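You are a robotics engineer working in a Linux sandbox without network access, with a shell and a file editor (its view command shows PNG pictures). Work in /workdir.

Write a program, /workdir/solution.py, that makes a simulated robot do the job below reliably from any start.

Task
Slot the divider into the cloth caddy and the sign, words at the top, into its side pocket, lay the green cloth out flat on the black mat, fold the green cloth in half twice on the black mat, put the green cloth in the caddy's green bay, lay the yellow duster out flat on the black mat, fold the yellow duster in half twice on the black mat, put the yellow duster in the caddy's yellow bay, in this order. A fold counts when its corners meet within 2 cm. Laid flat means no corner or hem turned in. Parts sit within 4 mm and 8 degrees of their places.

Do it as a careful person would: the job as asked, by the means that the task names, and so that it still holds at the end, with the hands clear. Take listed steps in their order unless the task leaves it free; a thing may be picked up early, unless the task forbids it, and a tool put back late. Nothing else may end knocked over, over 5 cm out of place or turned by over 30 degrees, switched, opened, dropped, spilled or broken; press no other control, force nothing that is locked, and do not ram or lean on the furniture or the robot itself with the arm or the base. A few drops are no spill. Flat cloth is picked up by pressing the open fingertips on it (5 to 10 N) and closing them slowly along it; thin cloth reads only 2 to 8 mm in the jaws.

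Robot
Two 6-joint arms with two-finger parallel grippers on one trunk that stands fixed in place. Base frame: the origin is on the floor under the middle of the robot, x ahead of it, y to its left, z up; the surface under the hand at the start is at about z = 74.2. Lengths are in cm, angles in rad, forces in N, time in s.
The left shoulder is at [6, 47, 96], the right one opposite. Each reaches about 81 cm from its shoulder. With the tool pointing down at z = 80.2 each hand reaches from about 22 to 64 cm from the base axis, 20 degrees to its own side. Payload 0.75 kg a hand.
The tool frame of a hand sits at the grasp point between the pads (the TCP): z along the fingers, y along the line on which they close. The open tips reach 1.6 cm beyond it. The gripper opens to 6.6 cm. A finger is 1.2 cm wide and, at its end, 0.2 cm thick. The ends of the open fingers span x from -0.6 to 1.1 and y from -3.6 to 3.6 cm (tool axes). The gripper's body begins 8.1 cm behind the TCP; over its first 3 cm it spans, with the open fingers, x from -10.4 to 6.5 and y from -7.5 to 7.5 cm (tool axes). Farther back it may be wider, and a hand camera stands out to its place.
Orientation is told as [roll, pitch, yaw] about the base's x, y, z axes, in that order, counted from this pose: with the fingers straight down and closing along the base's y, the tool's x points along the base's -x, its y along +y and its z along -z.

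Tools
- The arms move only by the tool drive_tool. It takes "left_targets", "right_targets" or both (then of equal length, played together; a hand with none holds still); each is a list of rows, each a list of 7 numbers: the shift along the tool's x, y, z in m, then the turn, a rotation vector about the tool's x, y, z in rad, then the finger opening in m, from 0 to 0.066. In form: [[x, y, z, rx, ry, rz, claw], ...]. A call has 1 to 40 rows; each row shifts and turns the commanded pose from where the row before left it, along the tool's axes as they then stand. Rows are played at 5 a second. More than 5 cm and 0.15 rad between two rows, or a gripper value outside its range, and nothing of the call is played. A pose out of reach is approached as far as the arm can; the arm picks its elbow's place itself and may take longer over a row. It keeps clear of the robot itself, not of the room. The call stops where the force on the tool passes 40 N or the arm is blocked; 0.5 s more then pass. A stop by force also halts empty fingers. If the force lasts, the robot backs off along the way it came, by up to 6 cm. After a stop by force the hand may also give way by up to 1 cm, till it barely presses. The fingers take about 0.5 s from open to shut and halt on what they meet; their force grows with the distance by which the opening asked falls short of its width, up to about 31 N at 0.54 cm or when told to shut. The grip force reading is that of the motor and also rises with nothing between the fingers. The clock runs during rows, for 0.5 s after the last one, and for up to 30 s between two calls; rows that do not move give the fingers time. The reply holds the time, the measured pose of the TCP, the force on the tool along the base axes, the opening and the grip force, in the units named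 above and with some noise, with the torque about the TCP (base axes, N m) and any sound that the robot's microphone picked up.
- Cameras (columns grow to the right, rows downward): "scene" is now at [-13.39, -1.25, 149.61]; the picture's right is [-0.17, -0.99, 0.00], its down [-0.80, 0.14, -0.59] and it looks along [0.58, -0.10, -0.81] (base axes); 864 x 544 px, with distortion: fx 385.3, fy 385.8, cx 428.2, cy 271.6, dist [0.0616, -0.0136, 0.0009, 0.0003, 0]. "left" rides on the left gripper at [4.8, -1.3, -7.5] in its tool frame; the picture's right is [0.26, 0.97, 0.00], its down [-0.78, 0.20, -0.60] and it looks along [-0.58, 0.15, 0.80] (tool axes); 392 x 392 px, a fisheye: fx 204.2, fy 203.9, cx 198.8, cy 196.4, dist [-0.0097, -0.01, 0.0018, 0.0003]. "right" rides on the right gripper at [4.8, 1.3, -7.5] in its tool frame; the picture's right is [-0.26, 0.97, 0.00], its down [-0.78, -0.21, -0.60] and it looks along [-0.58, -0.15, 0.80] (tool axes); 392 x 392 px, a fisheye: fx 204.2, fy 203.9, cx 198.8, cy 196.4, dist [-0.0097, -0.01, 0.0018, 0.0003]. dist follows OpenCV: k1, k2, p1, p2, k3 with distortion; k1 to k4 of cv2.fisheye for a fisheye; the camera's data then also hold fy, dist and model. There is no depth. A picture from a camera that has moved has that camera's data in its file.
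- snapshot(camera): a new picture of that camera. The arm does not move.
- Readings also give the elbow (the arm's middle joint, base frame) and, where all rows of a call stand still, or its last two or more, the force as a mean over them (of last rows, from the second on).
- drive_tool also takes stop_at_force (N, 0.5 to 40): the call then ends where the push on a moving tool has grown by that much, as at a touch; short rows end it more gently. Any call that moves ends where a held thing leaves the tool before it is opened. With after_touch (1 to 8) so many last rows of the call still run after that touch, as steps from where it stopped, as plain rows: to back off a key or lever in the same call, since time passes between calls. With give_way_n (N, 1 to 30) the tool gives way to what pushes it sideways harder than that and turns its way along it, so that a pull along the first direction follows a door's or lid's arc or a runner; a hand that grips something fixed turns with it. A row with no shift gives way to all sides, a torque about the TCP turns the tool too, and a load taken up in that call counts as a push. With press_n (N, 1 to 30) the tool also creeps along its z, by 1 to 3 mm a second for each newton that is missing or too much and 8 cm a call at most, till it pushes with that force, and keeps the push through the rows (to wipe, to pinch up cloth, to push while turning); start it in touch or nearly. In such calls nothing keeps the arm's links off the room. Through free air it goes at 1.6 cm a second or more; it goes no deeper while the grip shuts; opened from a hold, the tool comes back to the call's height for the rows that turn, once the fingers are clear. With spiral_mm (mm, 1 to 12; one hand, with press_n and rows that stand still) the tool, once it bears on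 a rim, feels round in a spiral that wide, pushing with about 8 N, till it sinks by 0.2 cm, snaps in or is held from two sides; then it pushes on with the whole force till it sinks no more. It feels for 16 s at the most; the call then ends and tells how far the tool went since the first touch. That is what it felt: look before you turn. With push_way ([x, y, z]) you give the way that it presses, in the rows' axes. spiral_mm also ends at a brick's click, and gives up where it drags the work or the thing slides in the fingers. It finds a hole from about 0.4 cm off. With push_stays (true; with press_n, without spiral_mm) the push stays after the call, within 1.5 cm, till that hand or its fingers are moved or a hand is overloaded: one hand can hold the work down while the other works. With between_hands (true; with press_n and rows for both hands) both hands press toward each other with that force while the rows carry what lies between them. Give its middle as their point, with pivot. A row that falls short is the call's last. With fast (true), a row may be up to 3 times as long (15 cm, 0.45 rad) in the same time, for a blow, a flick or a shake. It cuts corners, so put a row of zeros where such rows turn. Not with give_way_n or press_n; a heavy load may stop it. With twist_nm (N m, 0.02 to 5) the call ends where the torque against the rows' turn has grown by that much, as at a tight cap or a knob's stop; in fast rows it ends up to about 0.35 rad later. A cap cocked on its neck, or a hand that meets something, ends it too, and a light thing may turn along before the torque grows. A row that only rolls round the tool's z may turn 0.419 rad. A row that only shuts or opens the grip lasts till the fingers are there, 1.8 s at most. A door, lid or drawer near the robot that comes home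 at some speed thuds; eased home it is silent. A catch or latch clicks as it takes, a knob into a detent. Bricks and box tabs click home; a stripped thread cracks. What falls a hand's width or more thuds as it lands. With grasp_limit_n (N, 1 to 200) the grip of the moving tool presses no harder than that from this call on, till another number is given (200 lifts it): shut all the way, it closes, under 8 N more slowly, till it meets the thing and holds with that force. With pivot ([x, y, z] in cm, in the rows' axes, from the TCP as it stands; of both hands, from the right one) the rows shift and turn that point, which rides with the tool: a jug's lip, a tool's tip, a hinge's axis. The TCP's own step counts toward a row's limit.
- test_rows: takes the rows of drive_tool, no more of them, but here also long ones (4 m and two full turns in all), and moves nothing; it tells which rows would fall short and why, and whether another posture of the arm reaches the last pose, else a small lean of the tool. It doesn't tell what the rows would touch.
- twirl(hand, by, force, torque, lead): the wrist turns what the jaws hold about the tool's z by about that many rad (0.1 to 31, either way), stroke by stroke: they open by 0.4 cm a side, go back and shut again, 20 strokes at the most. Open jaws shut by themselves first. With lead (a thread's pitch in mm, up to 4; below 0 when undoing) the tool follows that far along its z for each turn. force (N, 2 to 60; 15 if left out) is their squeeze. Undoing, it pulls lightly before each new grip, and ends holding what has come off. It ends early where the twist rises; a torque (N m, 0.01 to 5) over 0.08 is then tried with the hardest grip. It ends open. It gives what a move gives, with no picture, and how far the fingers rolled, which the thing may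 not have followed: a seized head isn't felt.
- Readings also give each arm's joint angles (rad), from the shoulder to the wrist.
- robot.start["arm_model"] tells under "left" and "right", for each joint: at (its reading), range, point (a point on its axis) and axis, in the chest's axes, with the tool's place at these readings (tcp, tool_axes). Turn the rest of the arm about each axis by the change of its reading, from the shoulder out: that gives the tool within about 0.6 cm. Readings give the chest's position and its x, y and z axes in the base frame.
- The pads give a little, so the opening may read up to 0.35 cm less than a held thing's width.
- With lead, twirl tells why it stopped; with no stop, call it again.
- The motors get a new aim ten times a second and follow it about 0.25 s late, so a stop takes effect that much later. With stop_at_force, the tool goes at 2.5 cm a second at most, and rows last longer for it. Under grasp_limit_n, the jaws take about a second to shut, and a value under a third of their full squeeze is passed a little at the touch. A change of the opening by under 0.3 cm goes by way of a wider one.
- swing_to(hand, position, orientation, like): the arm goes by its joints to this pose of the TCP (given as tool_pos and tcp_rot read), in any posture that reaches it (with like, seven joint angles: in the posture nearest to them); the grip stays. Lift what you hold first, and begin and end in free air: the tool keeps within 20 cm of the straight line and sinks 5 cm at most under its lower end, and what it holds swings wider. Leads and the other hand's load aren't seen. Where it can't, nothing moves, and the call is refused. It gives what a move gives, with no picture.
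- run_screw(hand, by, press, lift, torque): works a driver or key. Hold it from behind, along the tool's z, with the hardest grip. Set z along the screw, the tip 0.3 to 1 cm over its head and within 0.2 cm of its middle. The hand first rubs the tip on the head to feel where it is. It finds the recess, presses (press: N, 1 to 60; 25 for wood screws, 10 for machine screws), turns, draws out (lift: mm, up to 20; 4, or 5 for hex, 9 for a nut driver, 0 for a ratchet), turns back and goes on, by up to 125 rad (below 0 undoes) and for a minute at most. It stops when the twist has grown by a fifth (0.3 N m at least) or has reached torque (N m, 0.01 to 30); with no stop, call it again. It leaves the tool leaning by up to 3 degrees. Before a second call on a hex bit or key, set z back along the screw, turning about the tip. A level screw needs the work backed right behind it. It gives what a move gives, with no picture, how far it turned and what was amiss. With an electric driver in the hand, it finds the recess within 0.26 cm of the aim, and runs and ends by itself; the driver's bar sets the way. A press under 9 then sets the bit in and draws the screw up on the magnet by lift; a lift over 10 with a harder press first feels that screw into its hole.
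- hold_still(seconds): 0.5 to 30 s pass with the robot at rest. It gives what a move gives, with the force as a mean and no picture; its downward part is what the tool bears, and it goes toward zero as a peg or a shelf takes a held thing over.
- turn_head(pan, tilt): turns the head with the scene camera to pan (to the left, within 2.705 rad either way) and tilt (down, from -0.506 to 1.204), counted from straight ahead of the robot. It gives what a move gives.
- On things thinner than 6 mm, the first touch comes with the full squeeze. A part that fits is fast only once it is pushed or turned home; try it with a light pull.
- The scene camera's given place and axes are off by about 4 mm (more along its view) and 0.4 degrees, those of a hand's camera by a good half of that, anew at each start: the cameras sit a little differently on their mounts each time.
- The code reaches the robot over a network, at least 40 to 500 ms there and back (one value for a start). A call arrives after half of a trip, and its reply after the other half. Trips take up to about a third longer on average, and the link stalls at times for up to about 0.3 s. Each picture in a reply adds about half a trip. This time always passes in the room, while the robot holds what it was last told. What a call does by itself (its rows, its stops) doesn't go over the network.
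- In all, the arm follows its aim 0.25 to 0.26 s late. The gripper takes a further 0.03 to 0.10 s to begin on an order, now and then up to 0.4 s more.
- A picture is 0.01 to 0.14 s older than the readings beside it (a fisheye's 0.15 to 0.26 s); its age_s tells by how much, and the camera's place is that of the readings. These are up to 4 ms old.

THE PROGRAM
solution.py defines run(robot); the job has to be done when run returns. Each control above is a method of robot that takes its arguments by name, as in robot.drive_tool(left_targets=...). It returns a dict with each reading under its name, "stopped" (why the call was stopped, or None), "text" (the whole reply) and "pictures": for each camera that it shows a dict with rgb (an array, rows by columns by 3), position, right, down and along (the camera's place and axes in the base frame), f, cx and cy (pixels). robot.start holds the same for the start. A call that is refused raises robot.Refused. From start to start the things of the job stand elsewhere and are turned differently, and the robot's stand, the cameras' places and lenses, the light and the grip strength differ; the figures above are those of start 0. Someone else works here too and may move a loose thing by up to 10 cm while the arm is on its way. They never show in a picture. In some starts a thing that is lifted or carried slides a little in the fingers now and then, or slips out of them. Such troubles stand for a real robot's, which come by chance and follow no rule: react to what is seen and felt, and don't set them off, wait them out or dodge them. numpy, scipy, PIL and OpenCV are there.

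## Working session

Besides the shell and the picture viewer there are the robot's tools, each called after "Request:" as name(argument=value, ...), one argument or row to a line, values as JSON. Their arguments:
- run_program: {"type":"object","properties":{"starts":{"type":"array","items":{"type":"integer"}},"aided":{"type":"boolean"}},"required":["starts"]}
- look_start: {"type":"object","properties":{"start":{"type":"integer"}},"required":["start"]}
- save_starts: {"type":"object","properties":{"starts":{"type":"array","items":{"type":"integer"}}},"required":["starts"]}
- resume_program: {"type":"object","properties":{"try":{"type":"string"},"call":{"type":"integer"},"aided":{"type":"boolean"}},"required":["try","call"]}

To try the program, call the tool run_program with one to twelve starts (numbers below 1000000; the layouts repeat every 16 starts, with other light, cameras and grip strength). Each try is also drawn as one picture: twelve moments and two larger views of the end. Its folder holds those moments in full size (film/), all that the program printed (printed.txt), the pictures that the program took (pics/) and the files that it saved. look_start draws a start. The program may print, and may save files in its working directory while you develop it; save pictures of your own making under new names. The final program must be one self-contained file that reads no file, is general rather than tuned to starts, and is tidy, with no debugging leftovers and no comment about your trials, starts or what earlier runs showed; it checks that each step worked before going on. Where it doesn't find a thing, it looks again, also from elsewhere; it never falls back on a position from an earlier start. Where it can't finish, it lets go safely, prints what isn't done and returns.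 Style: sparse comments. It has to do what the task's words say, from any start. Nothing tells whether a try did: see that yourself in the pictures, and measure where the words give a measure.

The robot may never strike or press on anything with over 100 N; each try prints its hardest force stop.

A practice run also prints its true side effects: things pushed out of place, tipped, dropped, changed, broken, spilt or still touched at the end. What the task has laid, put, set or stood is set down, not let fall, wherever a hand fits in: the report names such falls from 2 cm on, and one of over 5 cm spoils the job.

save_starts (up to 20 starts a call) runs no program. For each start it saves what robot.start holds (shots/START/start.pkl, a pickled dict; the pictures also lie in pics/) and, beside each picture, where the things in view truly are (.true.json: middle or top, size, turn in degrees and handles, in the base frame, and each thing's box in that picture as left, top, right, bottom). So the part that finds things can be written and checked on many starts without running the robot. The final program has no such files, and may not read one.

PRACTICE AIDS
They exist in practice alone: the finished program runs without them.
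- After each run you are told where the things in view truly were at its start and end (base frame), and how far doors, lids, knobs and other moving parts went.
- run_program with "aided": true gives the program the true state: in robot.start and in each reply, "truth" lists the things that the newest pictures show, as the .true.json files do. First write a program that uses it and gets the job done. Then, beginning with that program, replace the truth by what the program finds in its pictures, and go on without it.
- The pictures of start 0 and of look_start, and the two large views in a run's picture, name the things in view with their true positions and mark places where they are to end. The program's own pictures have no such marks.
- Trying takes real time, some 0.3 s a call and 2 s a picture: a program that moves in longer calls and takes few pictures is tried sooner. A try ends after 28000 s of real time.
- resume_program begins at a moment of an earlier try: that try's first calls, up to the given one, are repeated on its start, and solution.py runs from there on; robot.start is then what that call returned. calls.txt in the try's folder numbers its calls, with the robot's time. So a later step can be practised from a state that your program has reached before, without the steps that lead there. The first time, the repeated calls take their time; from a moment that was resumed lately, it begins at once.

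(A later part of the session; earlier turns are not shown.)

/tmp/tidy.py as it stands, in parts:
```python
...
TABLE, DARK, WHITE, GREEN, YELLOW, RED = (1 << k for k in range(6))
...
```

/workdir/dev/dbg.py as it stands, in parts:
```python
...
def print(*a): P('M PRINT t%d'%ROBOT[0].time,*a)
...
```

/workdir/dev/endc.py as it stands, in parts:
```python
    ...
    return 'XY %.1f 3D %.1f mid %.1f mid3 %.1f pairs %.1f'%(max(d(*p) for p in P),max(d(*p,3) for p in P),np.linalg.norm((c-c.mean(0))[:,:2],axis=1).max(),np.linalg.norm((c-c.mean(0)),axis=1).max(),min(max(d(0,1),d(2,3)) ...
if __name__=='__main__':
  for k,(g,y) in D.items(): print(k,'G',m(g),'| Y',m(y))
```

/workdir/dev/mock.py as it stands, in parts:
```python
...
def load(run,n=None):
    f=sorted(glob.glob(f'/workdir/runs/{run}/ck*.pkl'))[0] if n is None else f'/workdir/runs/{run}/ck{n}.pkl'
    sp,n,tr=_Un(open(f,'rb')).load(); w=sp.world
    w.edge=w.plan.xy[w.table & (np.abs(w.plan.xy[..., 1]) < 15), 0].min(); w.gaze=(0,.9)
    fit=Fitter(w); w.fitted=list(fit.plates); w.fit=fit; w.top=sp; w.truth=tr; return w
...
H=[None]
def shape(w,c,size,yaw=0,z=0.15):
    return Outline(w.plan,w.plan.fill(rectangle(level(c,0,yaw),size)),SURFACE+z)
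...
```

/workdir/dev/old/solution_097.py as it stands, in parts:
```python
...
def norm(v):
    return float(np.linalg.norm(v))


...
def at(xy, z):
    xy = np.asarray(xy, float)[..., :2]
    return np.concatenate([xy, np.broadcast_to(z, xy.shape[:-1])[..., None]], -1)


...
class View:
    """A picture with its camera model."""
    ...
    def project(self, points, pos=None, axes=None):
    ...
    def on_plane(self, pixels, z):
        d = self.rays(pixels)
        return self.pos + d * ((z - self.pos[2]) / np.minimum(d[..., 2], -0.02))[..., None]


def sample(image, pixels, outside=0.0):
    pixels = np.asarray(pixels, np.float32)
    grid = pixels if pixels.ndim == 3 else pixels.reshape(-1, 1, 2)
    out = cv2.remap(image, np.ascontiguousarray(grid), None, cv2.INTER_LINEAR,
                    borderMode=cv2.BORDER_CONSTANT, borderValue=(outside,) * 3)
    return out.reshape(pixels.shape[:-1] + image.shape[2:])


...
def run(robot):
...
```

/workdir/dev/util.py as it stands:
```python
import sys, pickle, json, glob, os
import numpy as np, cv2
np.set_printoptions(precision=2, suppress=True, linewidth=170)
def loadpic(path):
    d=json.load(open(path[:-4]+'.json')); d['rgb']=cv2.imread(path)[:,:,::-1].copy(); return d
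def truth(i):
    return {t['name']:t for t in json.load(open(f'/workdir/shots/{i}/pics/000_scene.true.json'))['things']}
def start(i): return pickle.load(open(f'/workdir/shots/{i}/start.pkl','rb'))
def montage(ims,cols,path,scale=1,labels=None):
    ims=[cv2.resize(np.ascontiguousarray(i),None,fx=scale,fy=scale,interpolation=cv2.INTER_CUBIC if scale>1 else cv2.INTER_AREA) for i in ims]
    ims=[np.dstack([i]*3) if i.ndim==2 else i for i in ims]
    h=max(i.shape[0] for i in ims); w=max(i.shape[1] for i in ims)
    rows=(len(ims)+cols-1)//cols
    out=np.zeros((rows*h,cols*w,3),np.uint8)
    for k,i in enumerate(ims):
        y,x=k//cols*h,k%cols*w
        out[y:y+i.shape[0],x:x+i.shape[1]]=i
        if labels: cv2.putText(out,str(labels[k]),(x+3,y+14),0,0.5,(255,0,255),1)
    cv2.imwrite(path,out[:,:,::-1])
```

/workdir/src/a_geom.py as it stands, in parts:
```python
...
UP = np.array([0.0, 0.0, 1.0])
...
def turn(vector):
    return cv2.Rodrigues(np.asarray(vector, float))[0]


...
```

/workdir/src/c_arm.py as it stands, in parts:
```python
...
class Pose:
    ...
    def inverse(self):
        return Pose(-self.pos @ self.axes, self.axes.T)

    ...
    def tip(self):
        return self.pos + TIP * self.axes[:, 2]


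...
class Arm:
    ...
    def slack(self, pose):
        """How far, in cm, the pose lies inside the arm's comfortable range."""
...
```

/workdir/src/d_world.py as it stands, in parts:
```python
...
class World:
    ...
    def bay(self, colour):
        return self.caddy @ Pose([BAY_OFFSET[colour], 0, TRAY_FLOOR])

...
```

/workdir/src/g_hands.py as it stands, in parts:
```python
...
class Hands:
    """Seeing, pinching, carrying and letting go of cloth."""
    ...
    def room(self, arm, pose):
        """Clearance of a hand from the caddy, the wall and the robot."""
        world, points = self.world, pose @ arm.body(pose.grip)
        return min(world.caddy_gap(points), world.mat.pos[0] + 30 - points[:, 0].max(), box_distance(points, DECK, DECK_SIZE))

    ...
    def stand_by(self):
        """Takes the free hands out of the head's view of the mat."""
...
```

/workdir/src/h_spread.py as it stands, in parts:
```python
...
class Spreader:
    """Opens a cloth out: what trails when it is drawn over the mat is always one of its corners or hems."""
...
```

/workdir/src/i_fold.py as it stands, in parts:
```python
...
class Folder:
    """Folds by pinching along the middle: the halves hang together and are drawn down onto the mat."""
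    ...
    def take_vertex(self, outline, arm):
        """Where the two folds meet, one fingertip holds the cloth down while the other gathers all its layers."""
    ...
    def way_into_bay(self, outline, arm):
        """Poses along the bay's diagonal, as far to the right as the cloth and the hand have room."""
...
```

```bash
cd /workdir && python dev/y4.py | cut -c1-150; cat dev/p_k.py; cat runs/088_start*/solution.py | grep -n "VARY\s*=\|VARY\.\|VARY\[" | sort | uniq | head
```

```text
g 51
088 110 f1 in-out [-1.9  0.2] f2 [0.  2.3] L [-0.6  2. ] R [0.6 2.7] L-R [-0.2  2. ] stow [0.5 1.7] [15.7 28.1]
088 106 f1 in-out [-1.5  0.2] f2 [-0.5  1.8] L [-2.1  0.6] R [1.1 2.9] L-R [2.6 2.4] stow None [15.9 28.7]
088 108 f1 in-out [-1.   0.1] f2 [-1.2  0.4] L [-0.7  1.2] R [-1.7 -0.4] L-R [-1.1 -3.1] stow [-2.5  0.3] [15.9 28.8]
086 96 f1 in-out [-0.8 -0.1] f2 [-1.2  0.1] L [-2.7 -1.3] R [0.3 1.5] L-R [-0.7  1. ] stow [-1.3 -0.1] [15.7 29.2]
088 102 f1 in-out [-0.7  0. ] f2 [-1.1 -0.8] L [-1.4 -0.5] R [-0.8 -1.1] L-R [-1.  -1.7] stow [-0.7 -1.4] [15.3 28.9]
088 106 f1 in-out [-0.7  0.6] f2 [0.5 1.6] L [0.3 5.1] R [ 0.8 -1.9] L-R [ 0.5 -0.6] stow [-0.2  1.6] [16.2 28.3]
088 100 f1 in-out [-0.7  0.2] f2 [-1.  -0.3] L [-0.2  1.1] R [-1.7 -1.7] L-R [-0.5  0.3] stow [-1.3 -0.7] [15.8 28.3]
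089 118 f1 in-out [-0.5 -0.1] f2 [-1.4 -1.1] L [-1.3 -0.2] R [-1.6 -2. ] L-R [-2.  -2.5] stow None [15.6 28.6]
088 100 f1 in-out [-0.3  0.2] f2 [-1.2 -0.9] L [-2.  -1.2] R [-0.4 -0.7] L-R [0.9 0.8] stow [-1.6 -1.2] [15.  28.6]
086 90 f1 in-out [-0.2  0. ] f2 [-1.  -0.4] L [-0.3  0. ] R [-1.6 -0.9] L-R [-0.4 -0.1] stow [-1.3 -0.8] [15.  28.8]
089 114 f1 in-out [-0.2 -0.2] f2 [-1.1 -0.4] L [-1.   0.1] R [-1.3 -1. ] L-R [-0.4 -1.8] stow None [15.6 28.6]
086 94 f1 in-out [-0.2  0. ] f2 [-1.7 -1.5] L [-1.9 -1.3] R [-1.5 -1.7] L-R [1.  0.5] stow [-1.6 -1.7] [15.5 28.3]
088 104 f1 in-out [0.  0.3] f2 [-0.4 -0.3] L [ 0.6 -2.2] R [-1.3  1.7] L-R [-2.  -0.6] stow [0.2 0. ] [16.  28.1]
086 96 f1 in-out [0.  0.2] f2 [-1.  -1.1] L [-0.9 -0.7] R [-1.1 -1.5] L-R [1.1 0.8] stow [-1.7 -1. ] [15.  28.3]
089 122 f1 in-out [0.1 0.1] f2 [-1.8 -1.6] L [-2.6 -1.8] R [-1.1 -1.5] L-R [-1.1 -0.6] stow None [15.1 28.3]
089 119 f1 in-out [0.1 0.2] f2 [-1.7 -2.1] L [-1.3 -0.9] R [-2.1 -3.2] L-R [-0.1 -1.8] stow None [15.7 28.4]
089 122 f1 in-out [0.2 0.1] f2 [-1.7 -1.6] L [-1.7 -1.3] R [-1.6 -2. ] L-R [0.5 0.4] stow None [15.4 28.2]
086 94 f1 in-out [0.2 0. ] f2 [-2.  -1.8] L [-2.5 -1.4] R [-1.5 -2.2] L-R [1.1 0.5] stow [-2.  -2.2] [15.1 27.9]
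096 128 f1 in-out [ 0.2 -0. ] f2 [-0.7 -0.9] L [-1.  -1.1] R [-0.3 -0.7] L-R [-1.8 -2. ] stow None [15.2 28.4]
086 88 f1 in-out [0.2 0.1] f2 [-1.5 -1.2] L [-1.4 -1.1] R [-1.5 -1.3] L-R [0.3 0.3] stow [-1.9 -1.2] [15.1 28.2]
096 128 f1 in-out [0.2 0.1] f2 [-1.2 -1.5] L [-1.9 -1.3] R [-0.5 -1.6] L-R [-0.8  0.3] stow None [15.1 28.5]
086 88 f1 in-out [0.2 0.1] f2 [-1.8 -1.6] L [-2.2 -2.1] R [-1.5 -1.1] L-R [0.8 1.3] stow [-0.7 -2.7] [15.1 28.2]
086 96 f1 in-out [0.2 0.1] f2 [-1.7 -1.5] L [-2.1 -1. ] R [-1.2 -2. ] L-R [1.5 1.3] stow [-1.8 -2.1] [15.  28.1]
086 88 f1 in-out [ 0.2 -0.1] f2 [-1.1 -1.1] L [-0.9 -0.9] R [-1.3 -1.3] L-R [0.1 0.7] stow [-1.9 -1.3] [15.1 28.4]
089 114 f1 in-out [0.3 0.2] f2 [-1.5 -1.9] L [-1.  -0.8] R [-2. -3.] L-R [-0.6  1.5] stow [-1.3 -1.5] [14.9 28.1]
096 132 f1 in-out [0.3 0.1] f2 [-1.4 -1.4] L [-2.4 -2. ] R [-0.4 -0.8] L-R [-1.9 -1.1] stow None [15.6 28.2]
089 115 f1 in-out [0.3 0.1] f2 [-1.5 -1.7] L [-1.9 -1.6] R [-1.1 -1.7] L-R [ 0.7 -0. ] stow [-1.8 -1. ] [14.9 28. ]
096 124 f1 in-out [0.3 0.1] f2 [-1.3 -1.4] L [-1.4 -1.5] R [-1.2 -1.4] L-R [ 0.3 -0.2] stow None [15.5 28.1]
096 132 f1 in-out [0.3 0.3] f2 [-1.  -1.2] L [-1.6 -1.6] R [-0.5 -0.8] L-R [0.3 0.4] stow None [14.7 28.5]
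089 120 f1 in-out [0.4 0.2] f2 [-1.5 -2. ] L [-1.9 -2.5] R [-1.2 -1.5] L-R [-1.6  0.1] stow None [14.7 28.5]
096 134 f1 in-out [0.4 0.1] f2 [-1.3 -1.2] L [-1.3 -1.3] R [-1.4 -1.1] L-R [-0.8 -0.1] stow [-2.  -1.8] [15.2 28.1]
089 118 f1 in-out [0.4 0. ] f2 [-1.4 -1.6] L [-2.  -1.5] R [-0.8 -1.7] L-R [-0.6 -0.5] stow [-2.1 -1.2] [15.4 28.5]
089 113 f1 in-out [0.4 0.1] f2 [-1.6 -1.7] L [-2.1 -1.9] R [-1.2 -1.5] L-R [-1.3 -1.7] stow None [15.5 28.1]
089 121 f1 in-out [0.4 0.2] f2 [-1.3 -1.4] L [-2.2 -2.2] R [-0.5 -0.6] L-R [ 0.4 -0.5] stow None [15.3 28.2]
089 113 f1 in-out [0.4 0.3] f2 [-1.3 -1.3] L [-1.2 -0.6] R [-1.4 -2. ] L-R [-1.2 -0.2] stow None [14.8 28.6]
096 132 f1 in-out [ 0.4 -0. ] f2 [-1.7 -2. ] L [-2.3 -2.5] R [-1.2 -1.5] L-R [-1.7 -0.3] stow None [15.3 28.4]
089 116 f1 in-out [0.4 0.3] f2 [-1.5 -1.6] L [-1.6 -2.1] R [-1.5 -1.1] L-R [0.1 1.1] stow None [15.4 28.3]
086 86 f1 in-out [0.4 0. ] f2 [-1.8 -1.2] L [-2.  -1.6] R [-1.6 -0.7] L-R [0.4 0.9] stow [-2.  -1.8] [15.2 28.3]
096 126 f1 in-out [ 0.4 -0. ] f2 [-1.3 -1.4] L [-1.5 -1.3] R [-1.1 -1.6] L-R [-1.2 -0.5] stow None [15.  28.4]
086 86 f1 in-out [0.4 0.1] f2 [-1.4 -1.8] L [-1.6 -1.9] R [-1.3 -1.8] L-R [0.3 1.6] stow [-1.8 -2.5] [15.1 28. ]
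086 86 f1 in-out [0.4 0.2] f2 [-1.5 -1.5] L [-1.4 -1.8] R [-1.6 -1.2] L-R [ 0.  -0.4] stow [-2.  -1.8] [15.3 28. ]
096 130 f1 in-out [ 0.4 -0. ] f2 [-1.4 -1.6] L [-1.5 -1.9] R [-1.3 -1.2] L-R [0.4 0.4] stow [-2.2 -1.6] [15.1 28.1]
089 116 f1 in-out [0.4 0.2] f2 [-1.9 -2. ] L [-1.2 -0.9] R [-2.7 -3. ] L-R [-0.2  0. ] stow None [14.9 28.4]
096 126 f1 in-out [0.5 0.3] f2 [-1.9 -2. ] L [-1.5 -1. ] R [-2.3 -3. ] L-R [0.6 1.2] stow None [15.  28.2]
096 128 f1 in-out [0.5 0.1] f2 [-2.1 -1.5] L [-3.  -2.4] R [-1.1 -0.6] L-R [-1.1 -0.2] stow None [14.8 28.2]
089 117 f1 in-out [0.5 0. ] f2 [-1.  -0.8] L [-1.8 -1.3] R [-0.2 -0.4] L-R [-0.5 -1.3] stow None [16.  27.8]
096 124 f1 in-out [0.5 0.2] f2 [-1.3 -1.5] L [-1.3 -1.4] R [-1.3 -1.6] L-R [-0.9  0.2] stow None [15.6 28. ]
096 126 f1 in-out [0.5 0.1] f2 [-1.5 -1.3] L [-1.2 -1.5] R [-1.7 -1.1] L-R [-0.4 -0.7] stow None [15.  28.2]
089 121 f1 in-out [0.7 0.2] f2 [-1.2 -0.9] L [-1.5 -0.7] R [-0.8 -1.1] L-R [1.  0.7] stow [-1.3 -0.8] [15.1 28. ]
096 132 f1 in-out [0.7 0.2] f2 [-1.3 -1.4] L [-1.4 -0.8] R [-1.2 -2. ] L-R [0.7 2. ] stow None [14.9 28.3]
086 94 f1 in-out [0.7 0.3] f2 [-1.3 -1.8] L [-2.1 -1.6] R [-0.6 -2. ] L-R [0.9 0.1] stow [-1.6 -1.9] [15.3 28.3]
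[[1.0, 0.03, -0.57, -0.85], [0.03, 1.0, 0.33, 0.18], [-0.57, 0.33, 1.0, 0.83], [-0.85, 0.18, 0.83, 1.0]] [-1.3 -1.1] [0.5 0.9] [-0.2  0. ] [1.  1.2]
y 33
[[1.0, 0.15, 0.01, -0.72], [0.15, 1.0, -0.71, -0.19], [0.01, -0.71, 1.0, 0.43], [-0.72, -0.19, 0.43, 1.0]] [-0.5 -0.5] [0.9 1. ] [0.3 0.5] [1.1 1.5]
@guarded
def run(robot):
    job=Job(robot); X.until=1250
    if START%2: job.steps[2],job.steps[3]=job.steps[3],job.steps[2]
    job.work()
    job.rig.park(); P('M ALL DONE',robot.time)
11241:Pose.push=0.0; VARY={}
11275:VARY.update(shift1=0,open1=0,force1=0,inset=0,force=0,farforce=0,ridge=0,rforce=0,off=0,tcant=0,ecant=0,touch=0,tow=0,aside=0)
13501:Pose.push=0.0; VARY={}
13535:VARY.update(shift1=0,open1=0,force1=0,inset=0,force=0,farforce=0,ridge=0,rforce=0,off=0,tcant=0,ecant=0,touch=0,tow=0,aside=0)
15761:Pose.push=0.0; VARY={}
15795:VARY.update(shift1=0,open1=0,force1=0,inset=0,force=0,farforce=0,ridge=0,rforce=0,off=0,tcant=0,ecant=0,touch=0,tow=0,aside=0)
18021:Pose.push=0.0; VARY={}
18055:VARY.update(shift1=0,open1=0,force1=0,inset=0,force=0,farforce=0,ridge=0,rforce=0,off=0,tcant=0,ecant=0,touch=0,tow=0,aside=0)
20281:Pose.push=0.0; VARY={}
20315:VARY.update(shift1=0,open1=0,force1=0,inset=0,force=0,farforce=0,ridge=0,rforce=0,off=0,tcant=0,ecant=0,touch=0,tow=0,aside=0)
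```

```bash
cd /workdir && cat runs/097_start147/pics/005_left.json | head -c 900; echo; sed -n 1,5p runs/097_start147/calls.txt | cut -c1-200; sed -n '/^class View/,/^class Plan/p' src/*.py | head -70
```

```text
{"position": [30.74, 19.59, 101.67], "right": [0.6303, 0.7758, -0.0293], "down": [0.5694, -0.4363, 0.6967], "along": [0.5277, -0.4559, -0.7167], "f": 204.2, "cx": 198.8, "cy": 196.4, "fy": 203.9, "dist": [-0.0097, -0.01, 0.0018, 0.0003], "model": "fisheye", "age_s": 0.173}
1 3.0 s drive_tool
2 4.2 s turn_head
3 4.4 s snapshot
4 7.2 s drive_tool
5 7.4 s snapshot
class View:
    """A picture with its camera model."""

    def __init__(self, picture):
        self.rgb = np.asarray(picture["rgb"])
        self.pos = np.array(picture["position"], float)
        u, _, vt = np.linalg.svd(np.array([picture[k] for k in ("right", "down", "along")], float).T)
        self.axes = u @ vt
        self.focal = np.array([picture["f"], picture.get("fy", picture["f"])], float)
        self.centre = np.array([picture["cx"], picture["cy"]], float)
        self.dist = np.array(picture["dist"], float)
        self.fisheye = picture["model"] == "fisheye"

    def project(self, points, pos=None, axes=None):
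        p = (np.asarray(points, float) - (self.pos if pos is None else pos)) @ (self.axes if axes is None else axes)
        k = self.dist
        if self.fisheye:
            r = np.maximum(np.hypot(p[..., 0], p[..., 1]), 1e-9)
            t = np.arctan2(r, p[..., 2])
            s = np.minimum(t * t, 3.0)
            xy = p[..., :2] * (t * (1 + s * (k[0] + s * (k[1] + s * (k[2] + s * k[3])))) / r)[..., None]
        else:
            x, y = np.moveaxis(p[..., :2] / np.maximum(p[..., 2:], 1e-3), -1, 0)
            s = np.minimum(x * x + y * y, 3.0)
            g = 1 + s * (k[0] + s * (k[1] + s * k[4]))
            xy = np.stack([x * g + 2 * k[2] * x * y + k[3] * (s + 2 * x * x),
                           y * g + k[2] * (s + 2 * y * y) + 2 * k[3] * x * y], -1)
        return xy * self.focal + self.centre

    def rays(self, pixels):
        pixels = np.asarray(pixels, float)
        xy = (pixels.reshape(-1, 2) - self.centre) / self.focal
        k = self.dist
        if self.fisheye:
            r = np.maximum(np.linalg.norm(xy, axis=1), 1e-9)
            t = r
            for _ in range(5):
                s = t * t
                t = r / (1 + s * (k[0] + s * (k[1] + s * (k[2] + s * k[3]))))
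            d = np.c_[xy * (np.sin(t) / r)[:, None], np.cos(t)]
        else:
            d = unit(at(cv2.undistortPoints(xy[:, None], np.eye(3), k)[:, 0], 1.0))
        return (d @ self.axes.T).reshape(pixels.shape[:-1] + (3,))

    def on_plane(self, pixels, z):
        d = self.rays(pixels)
        return self.pos + d * ((z - self.pos[2]) / np.minimum(d[..., 2], -0.02))[..., None]


def sample(image, pixels, outside=0.0):
    pixels = np.asarray(pixels, np.float32)
    grid = pixels if pixels.ndim == 3 else pixels.reshape(-1, 1, 2)
    out = cv2.remap(image, np.ascontiguousarray(grid), None, cv2.INTER_LINEAR,
                    borderMode=cv2.BORDER_CONSTANT, borderValue=(outside,) * 3)
    return out.reshape(pixels.shape[:-1] + image.shape[2:])


TABLE, DARK, WHITE, GREEN, YELLOW, RED = (1 << k for k in range(6))
ANY = 255
TABLE_COLOUR = np.array([117.0, 143.0, 175.0])


def table_colour(rgb):
    r, g, b = np.moveaxis(cv2.blur(rgb, (5, 5))[::3, ::3].astype(float) + 1, -1, 0)
    blue, share = np.log(b / r), (g - r) / np.maximum(b - r, 1)
    likely = (blue > 0.2) & (blue < 0.8) & (share > 0.25) & (share < 0.75) & (g > 75) & (b < 252)
    if likely.sum() < 400:
        return None
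    likely &= blue > np.percentile(blue[likely], 85) - 0.12
    return np.array([np.median(c[likely]) for c in (r, g, b)])
```

```bash
cd /workdir && cat > dev/z1.py <<'EOF'
import sys,glob,json,re
exec(open('/workdir/dev/old/solution_097.py').read())
def view(p):
    d=json.load(open(p[:-4]+'.json')); d['rgb']=cv2.imread(p)[:,:,::-1]; return View(d)
def rect(v,c,z,h=11,n=220):
    g=np.linspace(h,-h,n); xy=np.stack(np.meshgrid(c[0]+g,c[1]+g,indexing='ij'),-1)
    return sample(np.ascontiguousarray(v.rgb),v.project(at(xy,z)))
def tiles(run,want):
    out=[]
    for p in sorted(glob.glob(f'{run}/pics/*_right.png'),key=lambda p:int(re.findall(r'/(\d+)_right',p)[0])):
        n=int(re.findall(r'/(\d+)_right',p)[0])
        if n<80: continue
        v=view(p)
        if v.pos[2]<96: continue
        c=v.on_plane(v.centre,74.7)
        im=rect(v,v.pos[:2]+(c[:2]-v.pos[:2])*0.5,74.7,25,100).astype(int)
        m=(im[...,0]>im[...,2]+50)&(im[...,1]>im[...,2]+40) if want=='y' else (im[...,1]>im[...,0]+25)&(im[...,1]>im[...,2]+15)
        lab,k=ndi.label(m)
        if not k: continue
        s=np.bincount(lab.ravel())[1:]
        if s.max()<500: continue
        cc=v.pos[:2]+(c[:2]-v.pos[:2])*0.5+25-np.argwhere(lab==s.argmax()+1).mean(0)*0.505
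        if np.linalg.norm(cc-v.pos[:2])>16: continue
        im=rect(v,cc,74.7).copy(); cv2.putText(im,f'{run[-3:]} {n}',(2,12),0,0.45,(255,0,255),1); out.append(im)
    return out
if __name__=='__main__':
    T=sum([tiles(f'runs/{sys.argv[1]}_start{s}',sys.argv[2]) for s in sys.argv[3:]],[])
    T+=[T[0]*0]*(-len(T)%7)
    cv2.imwrite('v/a.png',np.vstack([np.hstack(T[i:i+7]) for i in range(0,len(T),7)])[:,:,::-1]); print(len(T))
EOF
python dev/z1.py 097 y 137 138 139 140 141 142 143 144 145 146 147
```

```text
42
```

View /workdir/v/a.png

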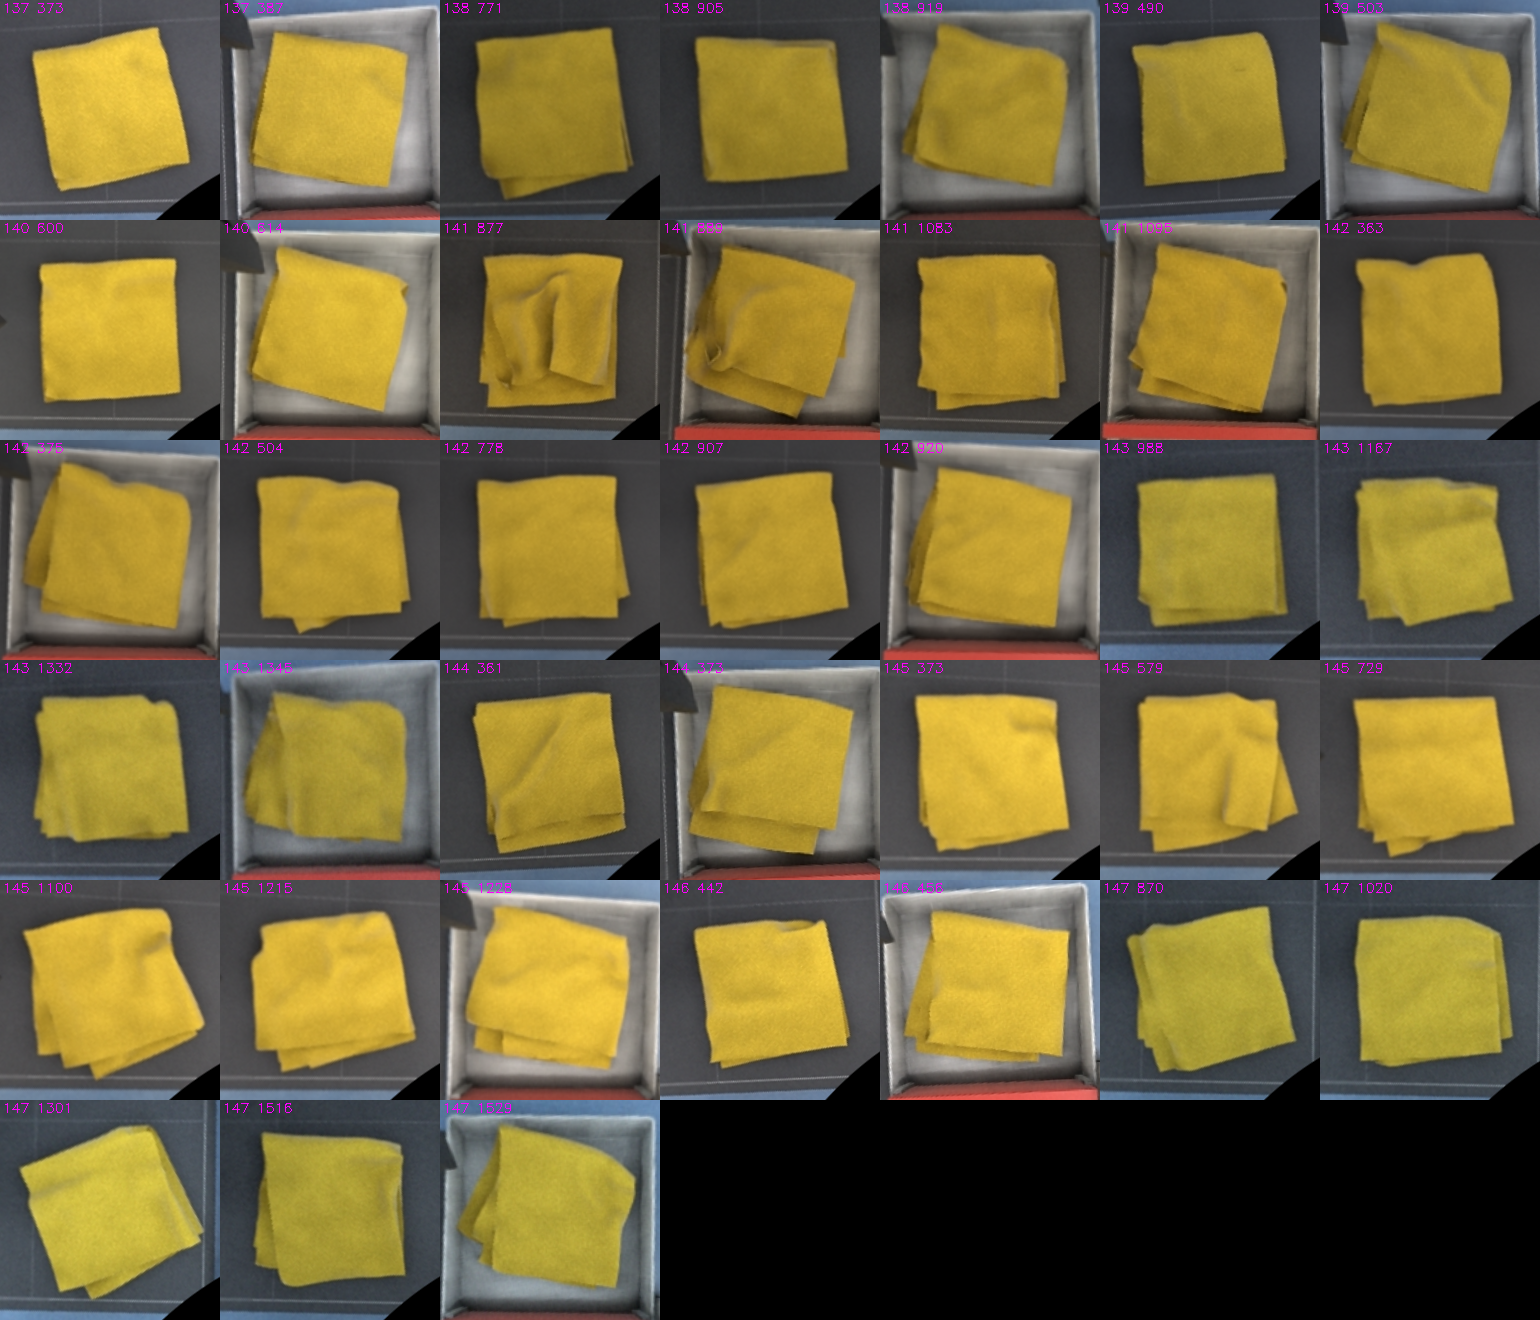

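```bash
cd /workdir && python dev/z1.py 097 g 137 138 139 140 141 142 143 144 145 146 147; for r in 084 085 087 090 095; do ls -d runs/${r}_*; head -c 300 runs/${r}_*/log.txt; done; for s in 137 144 146 139; do echo $s; grep -n snapshot runs/097_start$s/calls.txt | tail -12 | cut -d: -f2 | tr '\n' ';'; echo; done
```

```text
42
runs/084_start68
M VARIANT 036_start68 200 farforce=15
LOOK 201 t 326.9 wall 2 held [] area 0.51 (0.51, [[31.1, -21.9, 75.1], [32.0, 5.5, 75.2], [32.3, 5.8, 74.5], [31.3, -21.8, 74.5]])
     [((31.4, -21.8), 95, 0.75), ((46.4, -21.7), 75, 0.26), ((45.6, 5.5), 91, 0.73), ((32.2, 6.3), 91, 0.86)]
M g f1 201 t326 WORSTruns/085_start60
M VARIANT 034_start60 329 farforce=15
LOOK 330 t 632.1 wall 2 held [] area 0.5 (0.5, [[34.9, -17.8, 74.3], [34.4, -16.0, 74.7], [34.2, 10.2, 75.2], [34.5, 9.1, 74.3]])
     [((35.1, -18.0), 96, 0.8), ((46.7, -17.6), 116, 0.1), ((48.2, -14.1), 170, 0.0), ((47.7, 9.9), 90, 0.9), ((34.8, 10.0), 101, 0.runs/087_start86
M VARIANT 086_start86 172 light=(2,6)
LOOK 173 t 344.1 wall 639 held [] area 0.52 (0.5, [[29.7, -18.3, 74.6], [29.5, -17.9, 75.5], [29.7, 9.5, 75.2], [30.3, 9.4, 74.5]])
     [((29.1, 5.0), 176, 0.0), ((29.3, -17.9), 92, 0.67), ((44.3, -17.7), 81, 0.73), ((44.6, 9.7), 84, 0.75), ((29.9, 10.0), 93, 0runs/090_start116
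M VARIANT 089_start116 192 n=2
LOOK 193 t 427.5 wall 594 held [] area 0.29 (0.28, [[30.0, -0.4, 75.8], [31.5, 0.7, 76.1], [31.7, 2.3, 74.5], [30.1, 0.2, 75.1]])
     [((32.1, -11.1), 139, 0.01), ((35.0, -13.1), 135, 0.02), ((47.2, -10.2), 94, 0.71), ((45.7, 3.0), 90, 0.91), ((32.0, 2.4), 131, 0.02),runs/095_start123
   > draw_out 159
LOOK 162 t 366.6 wall 16 held ['right'] area 0.38 (0.37, [[37.6, -13.1, 74.5], [35.7, -11.6, 74.4], [33.8, 12.1, 75.8], [33.5, 7.9, 74.5]]) apart [31.9, 1.9]
   locate left [-0.62 -0.34]
   nip 11.0 [0.65] [26.8]
   pinched left 0.65 at [36.2  11.89] [-0.34 -0.11  0.36] [-1.5  0.7 137
288 554.3 s snapshot;289 554.5 s snapshot;308 592.6 s snapshot;311 598.3 s snapshot;312 598.5 s snapshot;331 642.5 s snapshot;333 645.5 s snapshot;335 647.7 s snapshot;347 670.6 s snapshot;349 672.9 s snapshot;351 675.7 s snapshot;352 675.9 s snapshot;
144
278 519.4 s snapshot;279 519.7 s snapshot;293 549.1 s snapshot;296 555.0 s snapshot;297 555.3 s snapshot;319 600.4 s snapshot;321 603.6 s snapshot;323 606.0 s snapshot;333 627.4 s snapshot;335 629.7 s snapshot;337 632.6 s snapshot;338 632.8 s snapshot;
146
354 762.7 s snapshot;355 763.1 s snapshot;373 800.8 s snapshot;376 807.4 s snapshot;377 807.9 s snapshot;395 852.1 s snapshot;397 855.7 s snapshot;399 858.2 s snapshot;411 883.5 s snapshot;413 886.2 s snapshot;415 889.8 s snapshot;416 890.2 s snapshot;
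139
400 801.3 s snapshot;419 842.8 s snapshot;422 849.2 s snapshot;423 849.6 s snapshot;441 889.6 s snapshot;443 893.0 s snapshot;445 896.6 s snapshot;447 899.1 s snapshot;458 923.5 s snapshot;460 926.1 s snapshot;462 928.6 s snapshot;463 929.0 s snapshot;
```

View /workdir/v/a.png

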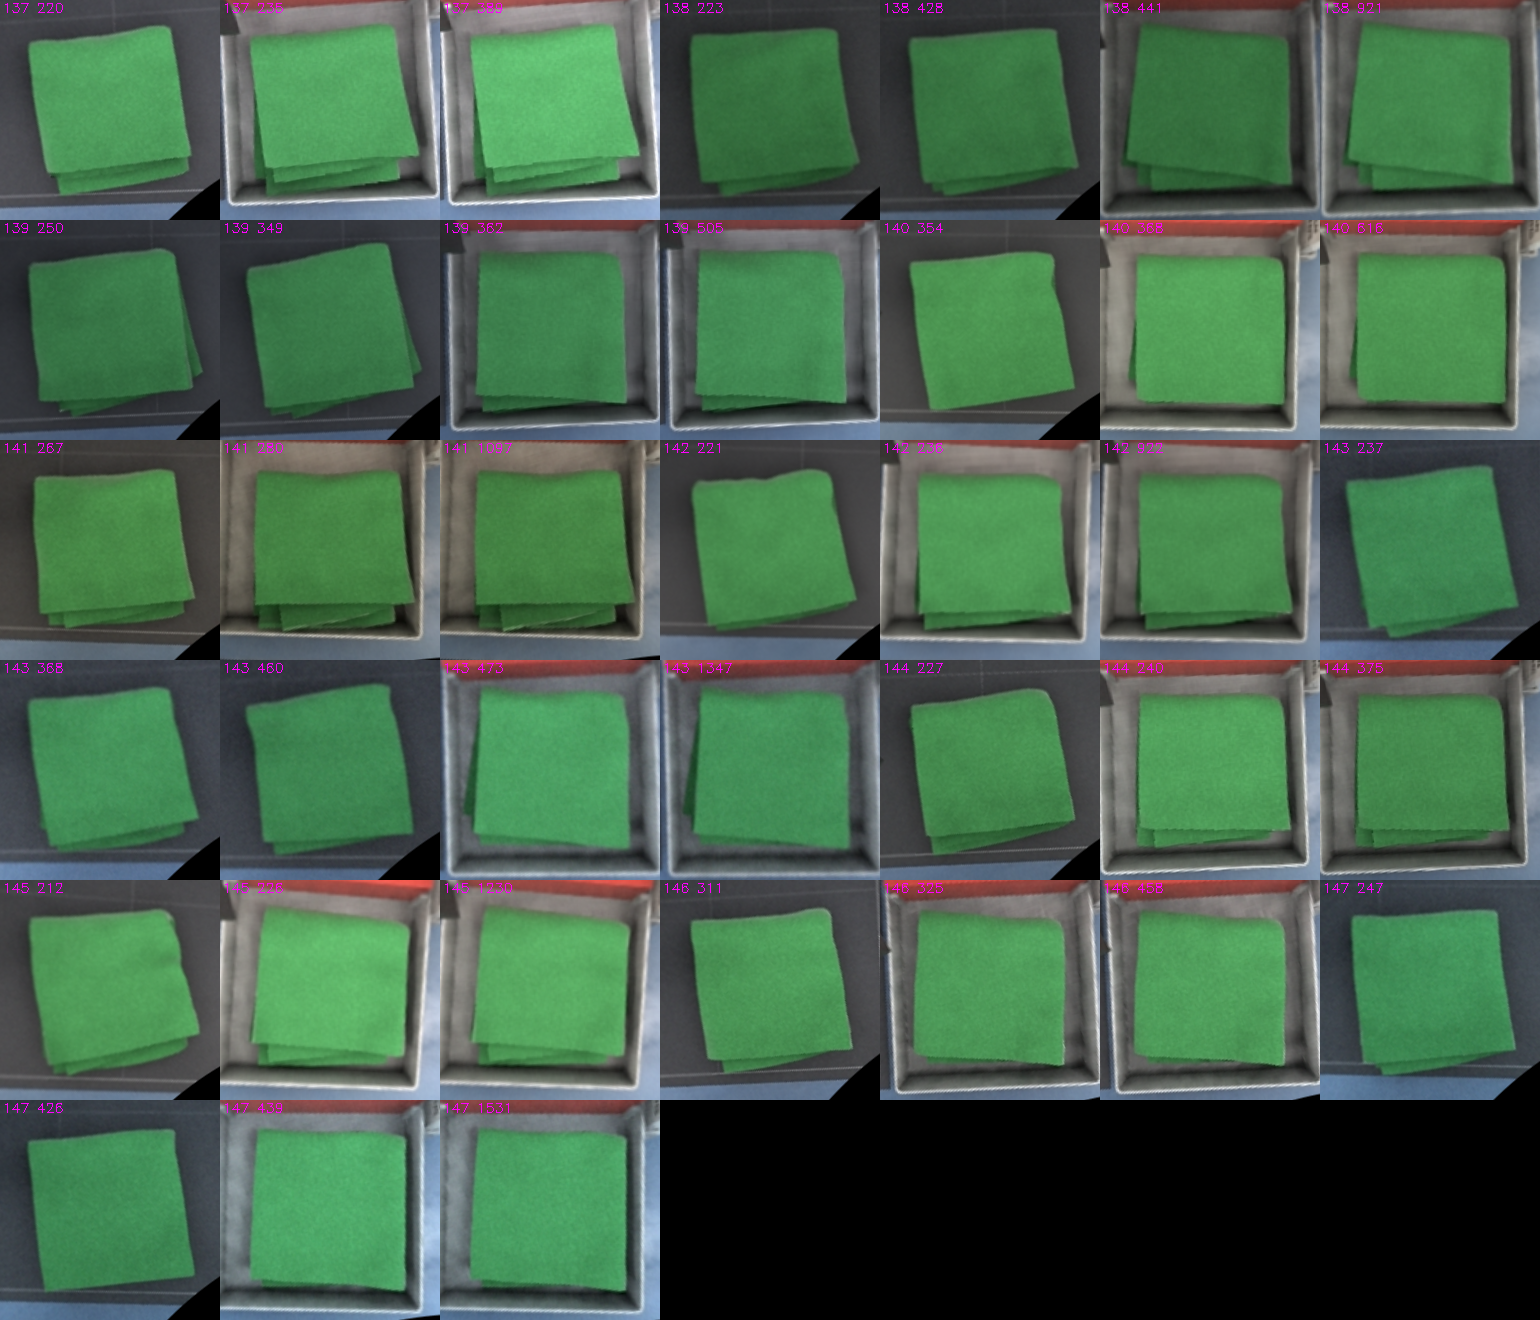

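```bash
cd /workdir && grep -n "X\.touch\|X\.tow\|X\.tcant\|X\.ecant\|X\.light" dev/p_*.py runs/089_start116/solution.py runs/090_start116/solution.py | cut -c1-230 | head -14; sed -n 90,140p dev/dbg.py | cut -c1-260; grep -n "def caddy_gap" -A12 src/d_world.py; grep -n "_SIZE =" src/*.py | head
```

```text
dev/p_z.py:1:X.light=0; X.back=2.0; X.sqz=1; X.inset=2.0; X.stow=0; X.aside=3.5
dev/p_z.py:4:    if X.light and len(pinches)==2 and np.ndim(force):
dev/p_z.py:7:        for light in np.atleast_1d(X.light):
runs/089_start116/solution.py:2003:                (length + 4, length + 3, 0.0), (length - 1, length - 2, 0.3), (0.6 * length, 0.58 * length, 0.5), (0.3 * length, 0.25 * length, 0.5), (0, height, X.ecant))]
runs/089_start116/solution.py:2018:            (18, top, 0.2), (11, X.tow, X.tcant), (end + 0.55 * length, 0.7 * X.tow, X.tcant), (end + 0.2 * length, 5, 0.6 * X.tcant), (end, height, 0.08))]
runs/089_start116/solution.py:2259:        X.ops=[[],[0,1],[1,0]][n%3]; X.top,X.tow=((0,13),(10,9))[n//3%2]; X.vbite=(3.2,4.2)[n//6%2]; X.tcant=0.4
runs/090_start116/solution.py:2003:                (length + 4, length + 3, 0.0), (length - 1, length - 2, 0.3), (0.6 * length, 0.58 * length, 0.5), (0.3 * length, 0.25 * length, 0.5), (0, height, X.ecant))]
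runs/090_start116/solution.py:2018:            (18, top, 0.2), (11, X.tow, X.tcant), (end + 0.55 * length, 0.7 * X.tow, X.tcant), (end + 0.2 * length, 5, 0.6 * X.tcant), (end, height, 0.08))]
hook(Hands,'grasped',before=lambda h,ps,st:[P('   pinched',p.arm.name,p.arm.width,'at',p.point,p.arm.pose.tip-p.pose.tip,p.arm.force,ROBOT[0].time) for p in ps])
hook(Hands,'nip',after=lambda r,h,ps,force,*a:P('   nip',force,[p.arm.width for p in ps],[h.rig.reply.get(p.arm.name+'_finger_force') for p in ps]))
hook(Hands,'locate',after=lambda r,h,p,*a:P('   locate',p.arm.name,r[:2]))
hook(Folder,'advance',before=lambda f:TOP.__setitem__(0,f))
def _square(r,sp,o):
    if r[0] is not None: measure(TOP[0],'flat%d'%sp.smoothed,o); P('M   short',r[1])
hook(Spreader,'square',after=_square)
hook(Folder,'judge',before=lambda f,o:f.folds and measure(f,'f%d'%f.folds,o))
_cu=World.close_up
def close_up(self,*a,**k):
    self.last=_cu(self,*a,**k); return self.last
World.close_up=close_up
def _above(o,f,xy,z):
    tag='stow' if norm(xy-f.world.bay(f.colour).pos[:2])<0.01 else 'f2h'
    v=f.world.last; c=my_corners(f.world,f.colour); keep(v,c,f.colour,'above')
    sub=Plan(xy-13,xy+13,26/320); im=sample(v.rgb,v.project(at(sub.xy,z))).copy()
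    if o is not None: dots(im,sub.cell(o.points[::2])[:,::-1],(255,0,0),0)
    if c is not None: dots(im,sub.cell(v.on_plane(v.project(c),z))[:,::-1],r=2)
    save(tag,im[::-1,::-1]); measure(f,tag,o)
hook(Folder,'from_above',after=_above)
hook(Folder,'way_into_bay',after=lambda r,f,o,arm:P('M   way',f.world.bay(f.colour).inverse()@r[0][-1].tip,round(f.hands.room(arm,r[0][-1]),1)))
hook(Fitter,'look',after=lambda r,f:P('M plates',ROBOT[0].n,ROBOT[0].time,[None if p.pose is None else p.pose.pos for p in f.plates]))
hook(Fitter,'strayed',after=lambda r,f,p,v:r and P('M STRAYED',p.name,ROBOT[0].n))
for _n in ('draw_out','spread','smooth','unhook','carry_on'): hook(Spreader,_n,before=lambda *a,_n=_n,**k:P('   >',_n,ROBOT[0].n))
125:    def caddy_gap(self, points):
126-        """Clearance of points from the caddy's walls, its pocket and what has been fitted."""
127-        x, y, z = TRAY_SIZE
128-        walls = [((0, k * (y / 2 - 0.3)), (x, 0.6, z)) for k in (-1, 1)] + [((k * (x / 2 - 0.3), 0), (0.6, y, z)) for k in (-1, 1)]
129-        gaps = [box_distance(points, self.caddy @ level(xy, 1.8, 0.0), size) for xy, size in walls]
130-        gaps += [plate.distance(points, self.caddy @ plate.seat) for plate in self.fitted]
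131-        return min(gaps + [box_distance(points, self.caddy @ Pose(POCKET), POCKET_SIZE)])
132-
133-    def bay(self, colour):
134-        return self.caddy @ Pose([BAY_OFFSET[colour], 0, TRAY_FLOOR])
135-
136-    def on_mat(self, outline):
137-        return (np.abs(self.mat.inverse() @ at(outline.points, SURFACE))[:, :2] < np.array(MAT_SIZE) / 2 + 0.5).all()
src/d_world.py:3:MAT_SIZE = (39.0, 37.0)
src/d_world.py:4:TRAY_SIZE = (37.64, 18.64, 4.0)
src/d_world.py:6:BAY_SIZE = 17.4
src/d_world.py:8:LABEL_SIZE = (3.96, 10.97)
src/d_world.py:9:POCKET, POCKET_SIZE = np.array([0, -10.31, 1.4]), (5.76, 2.0, 2.8)
src/g_hands.py:7:DECK, DECK_SIZE = Pose([0, 0, 60]), (31, 80, 62)
```

```bash
cd /workdir && cat > dev/t_e.py <<'EOF'
exec(open('/workdir/dev/mock.py').read())
for run in ('025_start34','025_start48'):
  for colour in (GREEN,YELLOW):
    w=load(run); h=H[0]=Hands(w); g=colour==GREEN; sp=Spreader(h,colour,28.0,0.3 if g else 0.15); f=Folder('c',sp,w.fit); arm=w.rig.right
    o=shape(w,(38,w.mat.pos[1]-4),(15.6,14.8) if g else (14.5,14.2))
    path,_=f.way_into_bay(o,arm); print(run,colour)
    for p in path:
        z=turn(-UP*p.facing)@p.axes[:,2]; print('  ',(w.bay(colour).inverse()@p.tip).round(1),'yaw %.2f lean %.2f cant %.2f slack %.1f room %.1f'%(p.facing,np.arcsin(z[0]),np.arcsin(z[1]),arm.slack(p),h.room(arm,p)))
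    h.stand_by(); f.take_vertex(o,arm); p=arm.goal; z=turn(-UP*p.facing)@p.axes[:,2]; print('   pick',p.tip.round(1),'yaw %.2f lean %.2f cant %.2f'%(p.facing,np.arcsin(z[0]),np.arcsin(z[1])))
print([ (p.name,p.size,p.seat.pos) for p in w.fit.plates], w.caddy.pos)
EOF
python dev/t_e.py 2>&1 | grep -v BAD
```

```text
025_start34 8
   [-12.7  12.   10. ] yaw 0.78 lean 0.15 cant 0.20 slack 5.6 room 3.7
   [-7.8  7.1  9. ] yaw 0.78 lean 0.15 cant 0.40 slack 5.0 room 5.3
   [-1.6  0.9  6.3] yaw 0.78 lean 0.15 cant 0.40 slack 5.1 room 6.7
   [ 2.4 -3.1  5. ] yaw 0.78 lean 0.15 cant 0.24 slack 5.8 room 3.8
   [ 4.7 -5.4  1.9] yaw 0.78 lean 0.15 cant 0.08 slack 4.4 room 1.0
   pick [43.2 -5.1 76.4] yaw 0.81 lean 0.10 cant 0.27
025_start34 16
   [-12.7  11.5  10. ] yaw 0.78 lean 0.15 cant 0.20 slack 6.1 room 6.0
   [-7.8  6.5  9. ] yaw 0.78 lean 0.15 cant 0.40 slack 5.6 room 4.0
   [-1.6  0.3  6.3] yaw 0.78 lean 0.15 cant 0.40 slack 3.7 room 6.6
   [ 2.4 -3.7  5. ] yaw 0.78 lean 0.15 cant 0.24 slack 3.0 room 4.2
   [ 4.7 -6.   1.6] yaw 0.78 lean 0.15 cant 0.08 slack 2.5 room 0.8
   pick [42.8 -4.8 76.4] yaw 0.79 lean 0.10 cant 0.13
025_start48 8
   [-12.7  12.   10. ] yaw 0.79 lean 0.15 cant 0.20 slack 5.4 room 4.6
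   [-7.8  7.1  9. ] yaw 0.79 lean 0.15 cant 0.40 slack 5.1 room 5.3
   [-1.6  0.9  6.3] yaw 0.79 lean 0.15 cant 0.40 slack 5.4 room 6.7
   [ 2.4 -3.1  5. ] yaw 0.79 lean 0.15 cant 0.24 slack 5.8 room 3.8
   [ 4.7 -5.4  1.9] yaw 0.79 lean 0.15 cant 0.08 slack 4.6 room 1.0
   pick [ 43.2 -14.4  76.4] yaw 0.81 lean 0.10 cant 0.27
025_start48 16
   [-12.7  11.5  10. ] yaw 0.79 lean 0.15 cant 0.20 slack 6.1 room 6.0
   [-7.8  6.5  9. ] yaw 0.79 lean 0.15 cant 0.40 slack 5.6 room 4.0
   [-1.6  0.3  6.3] yaw 0.79 lean 0.15 cant 0.40 slack 4.0 room 6.6
   [ 2.4 -3.7  5. ] yaw 0.79 lean 0.15 cant 0.24 slack 3.1 room 4.2
   [ 4.7 -6.   1.6] yaw 0.79 lean 0.15 cant 0.08 slack 2.6 room 0.8
   pick [ 42.8 -14.1  76.4] yaw 0.79 lean 0.10 cant 0.13
[('divider', array([17.8,  1.2,  5. ]), array([0. , 0. , 2.7])), ('sign', array([5. , 1.2, 7. ]), array([  0.  , -10.32,   3.7 ]))] [ 48.62 -34.75  74.2 ]
```

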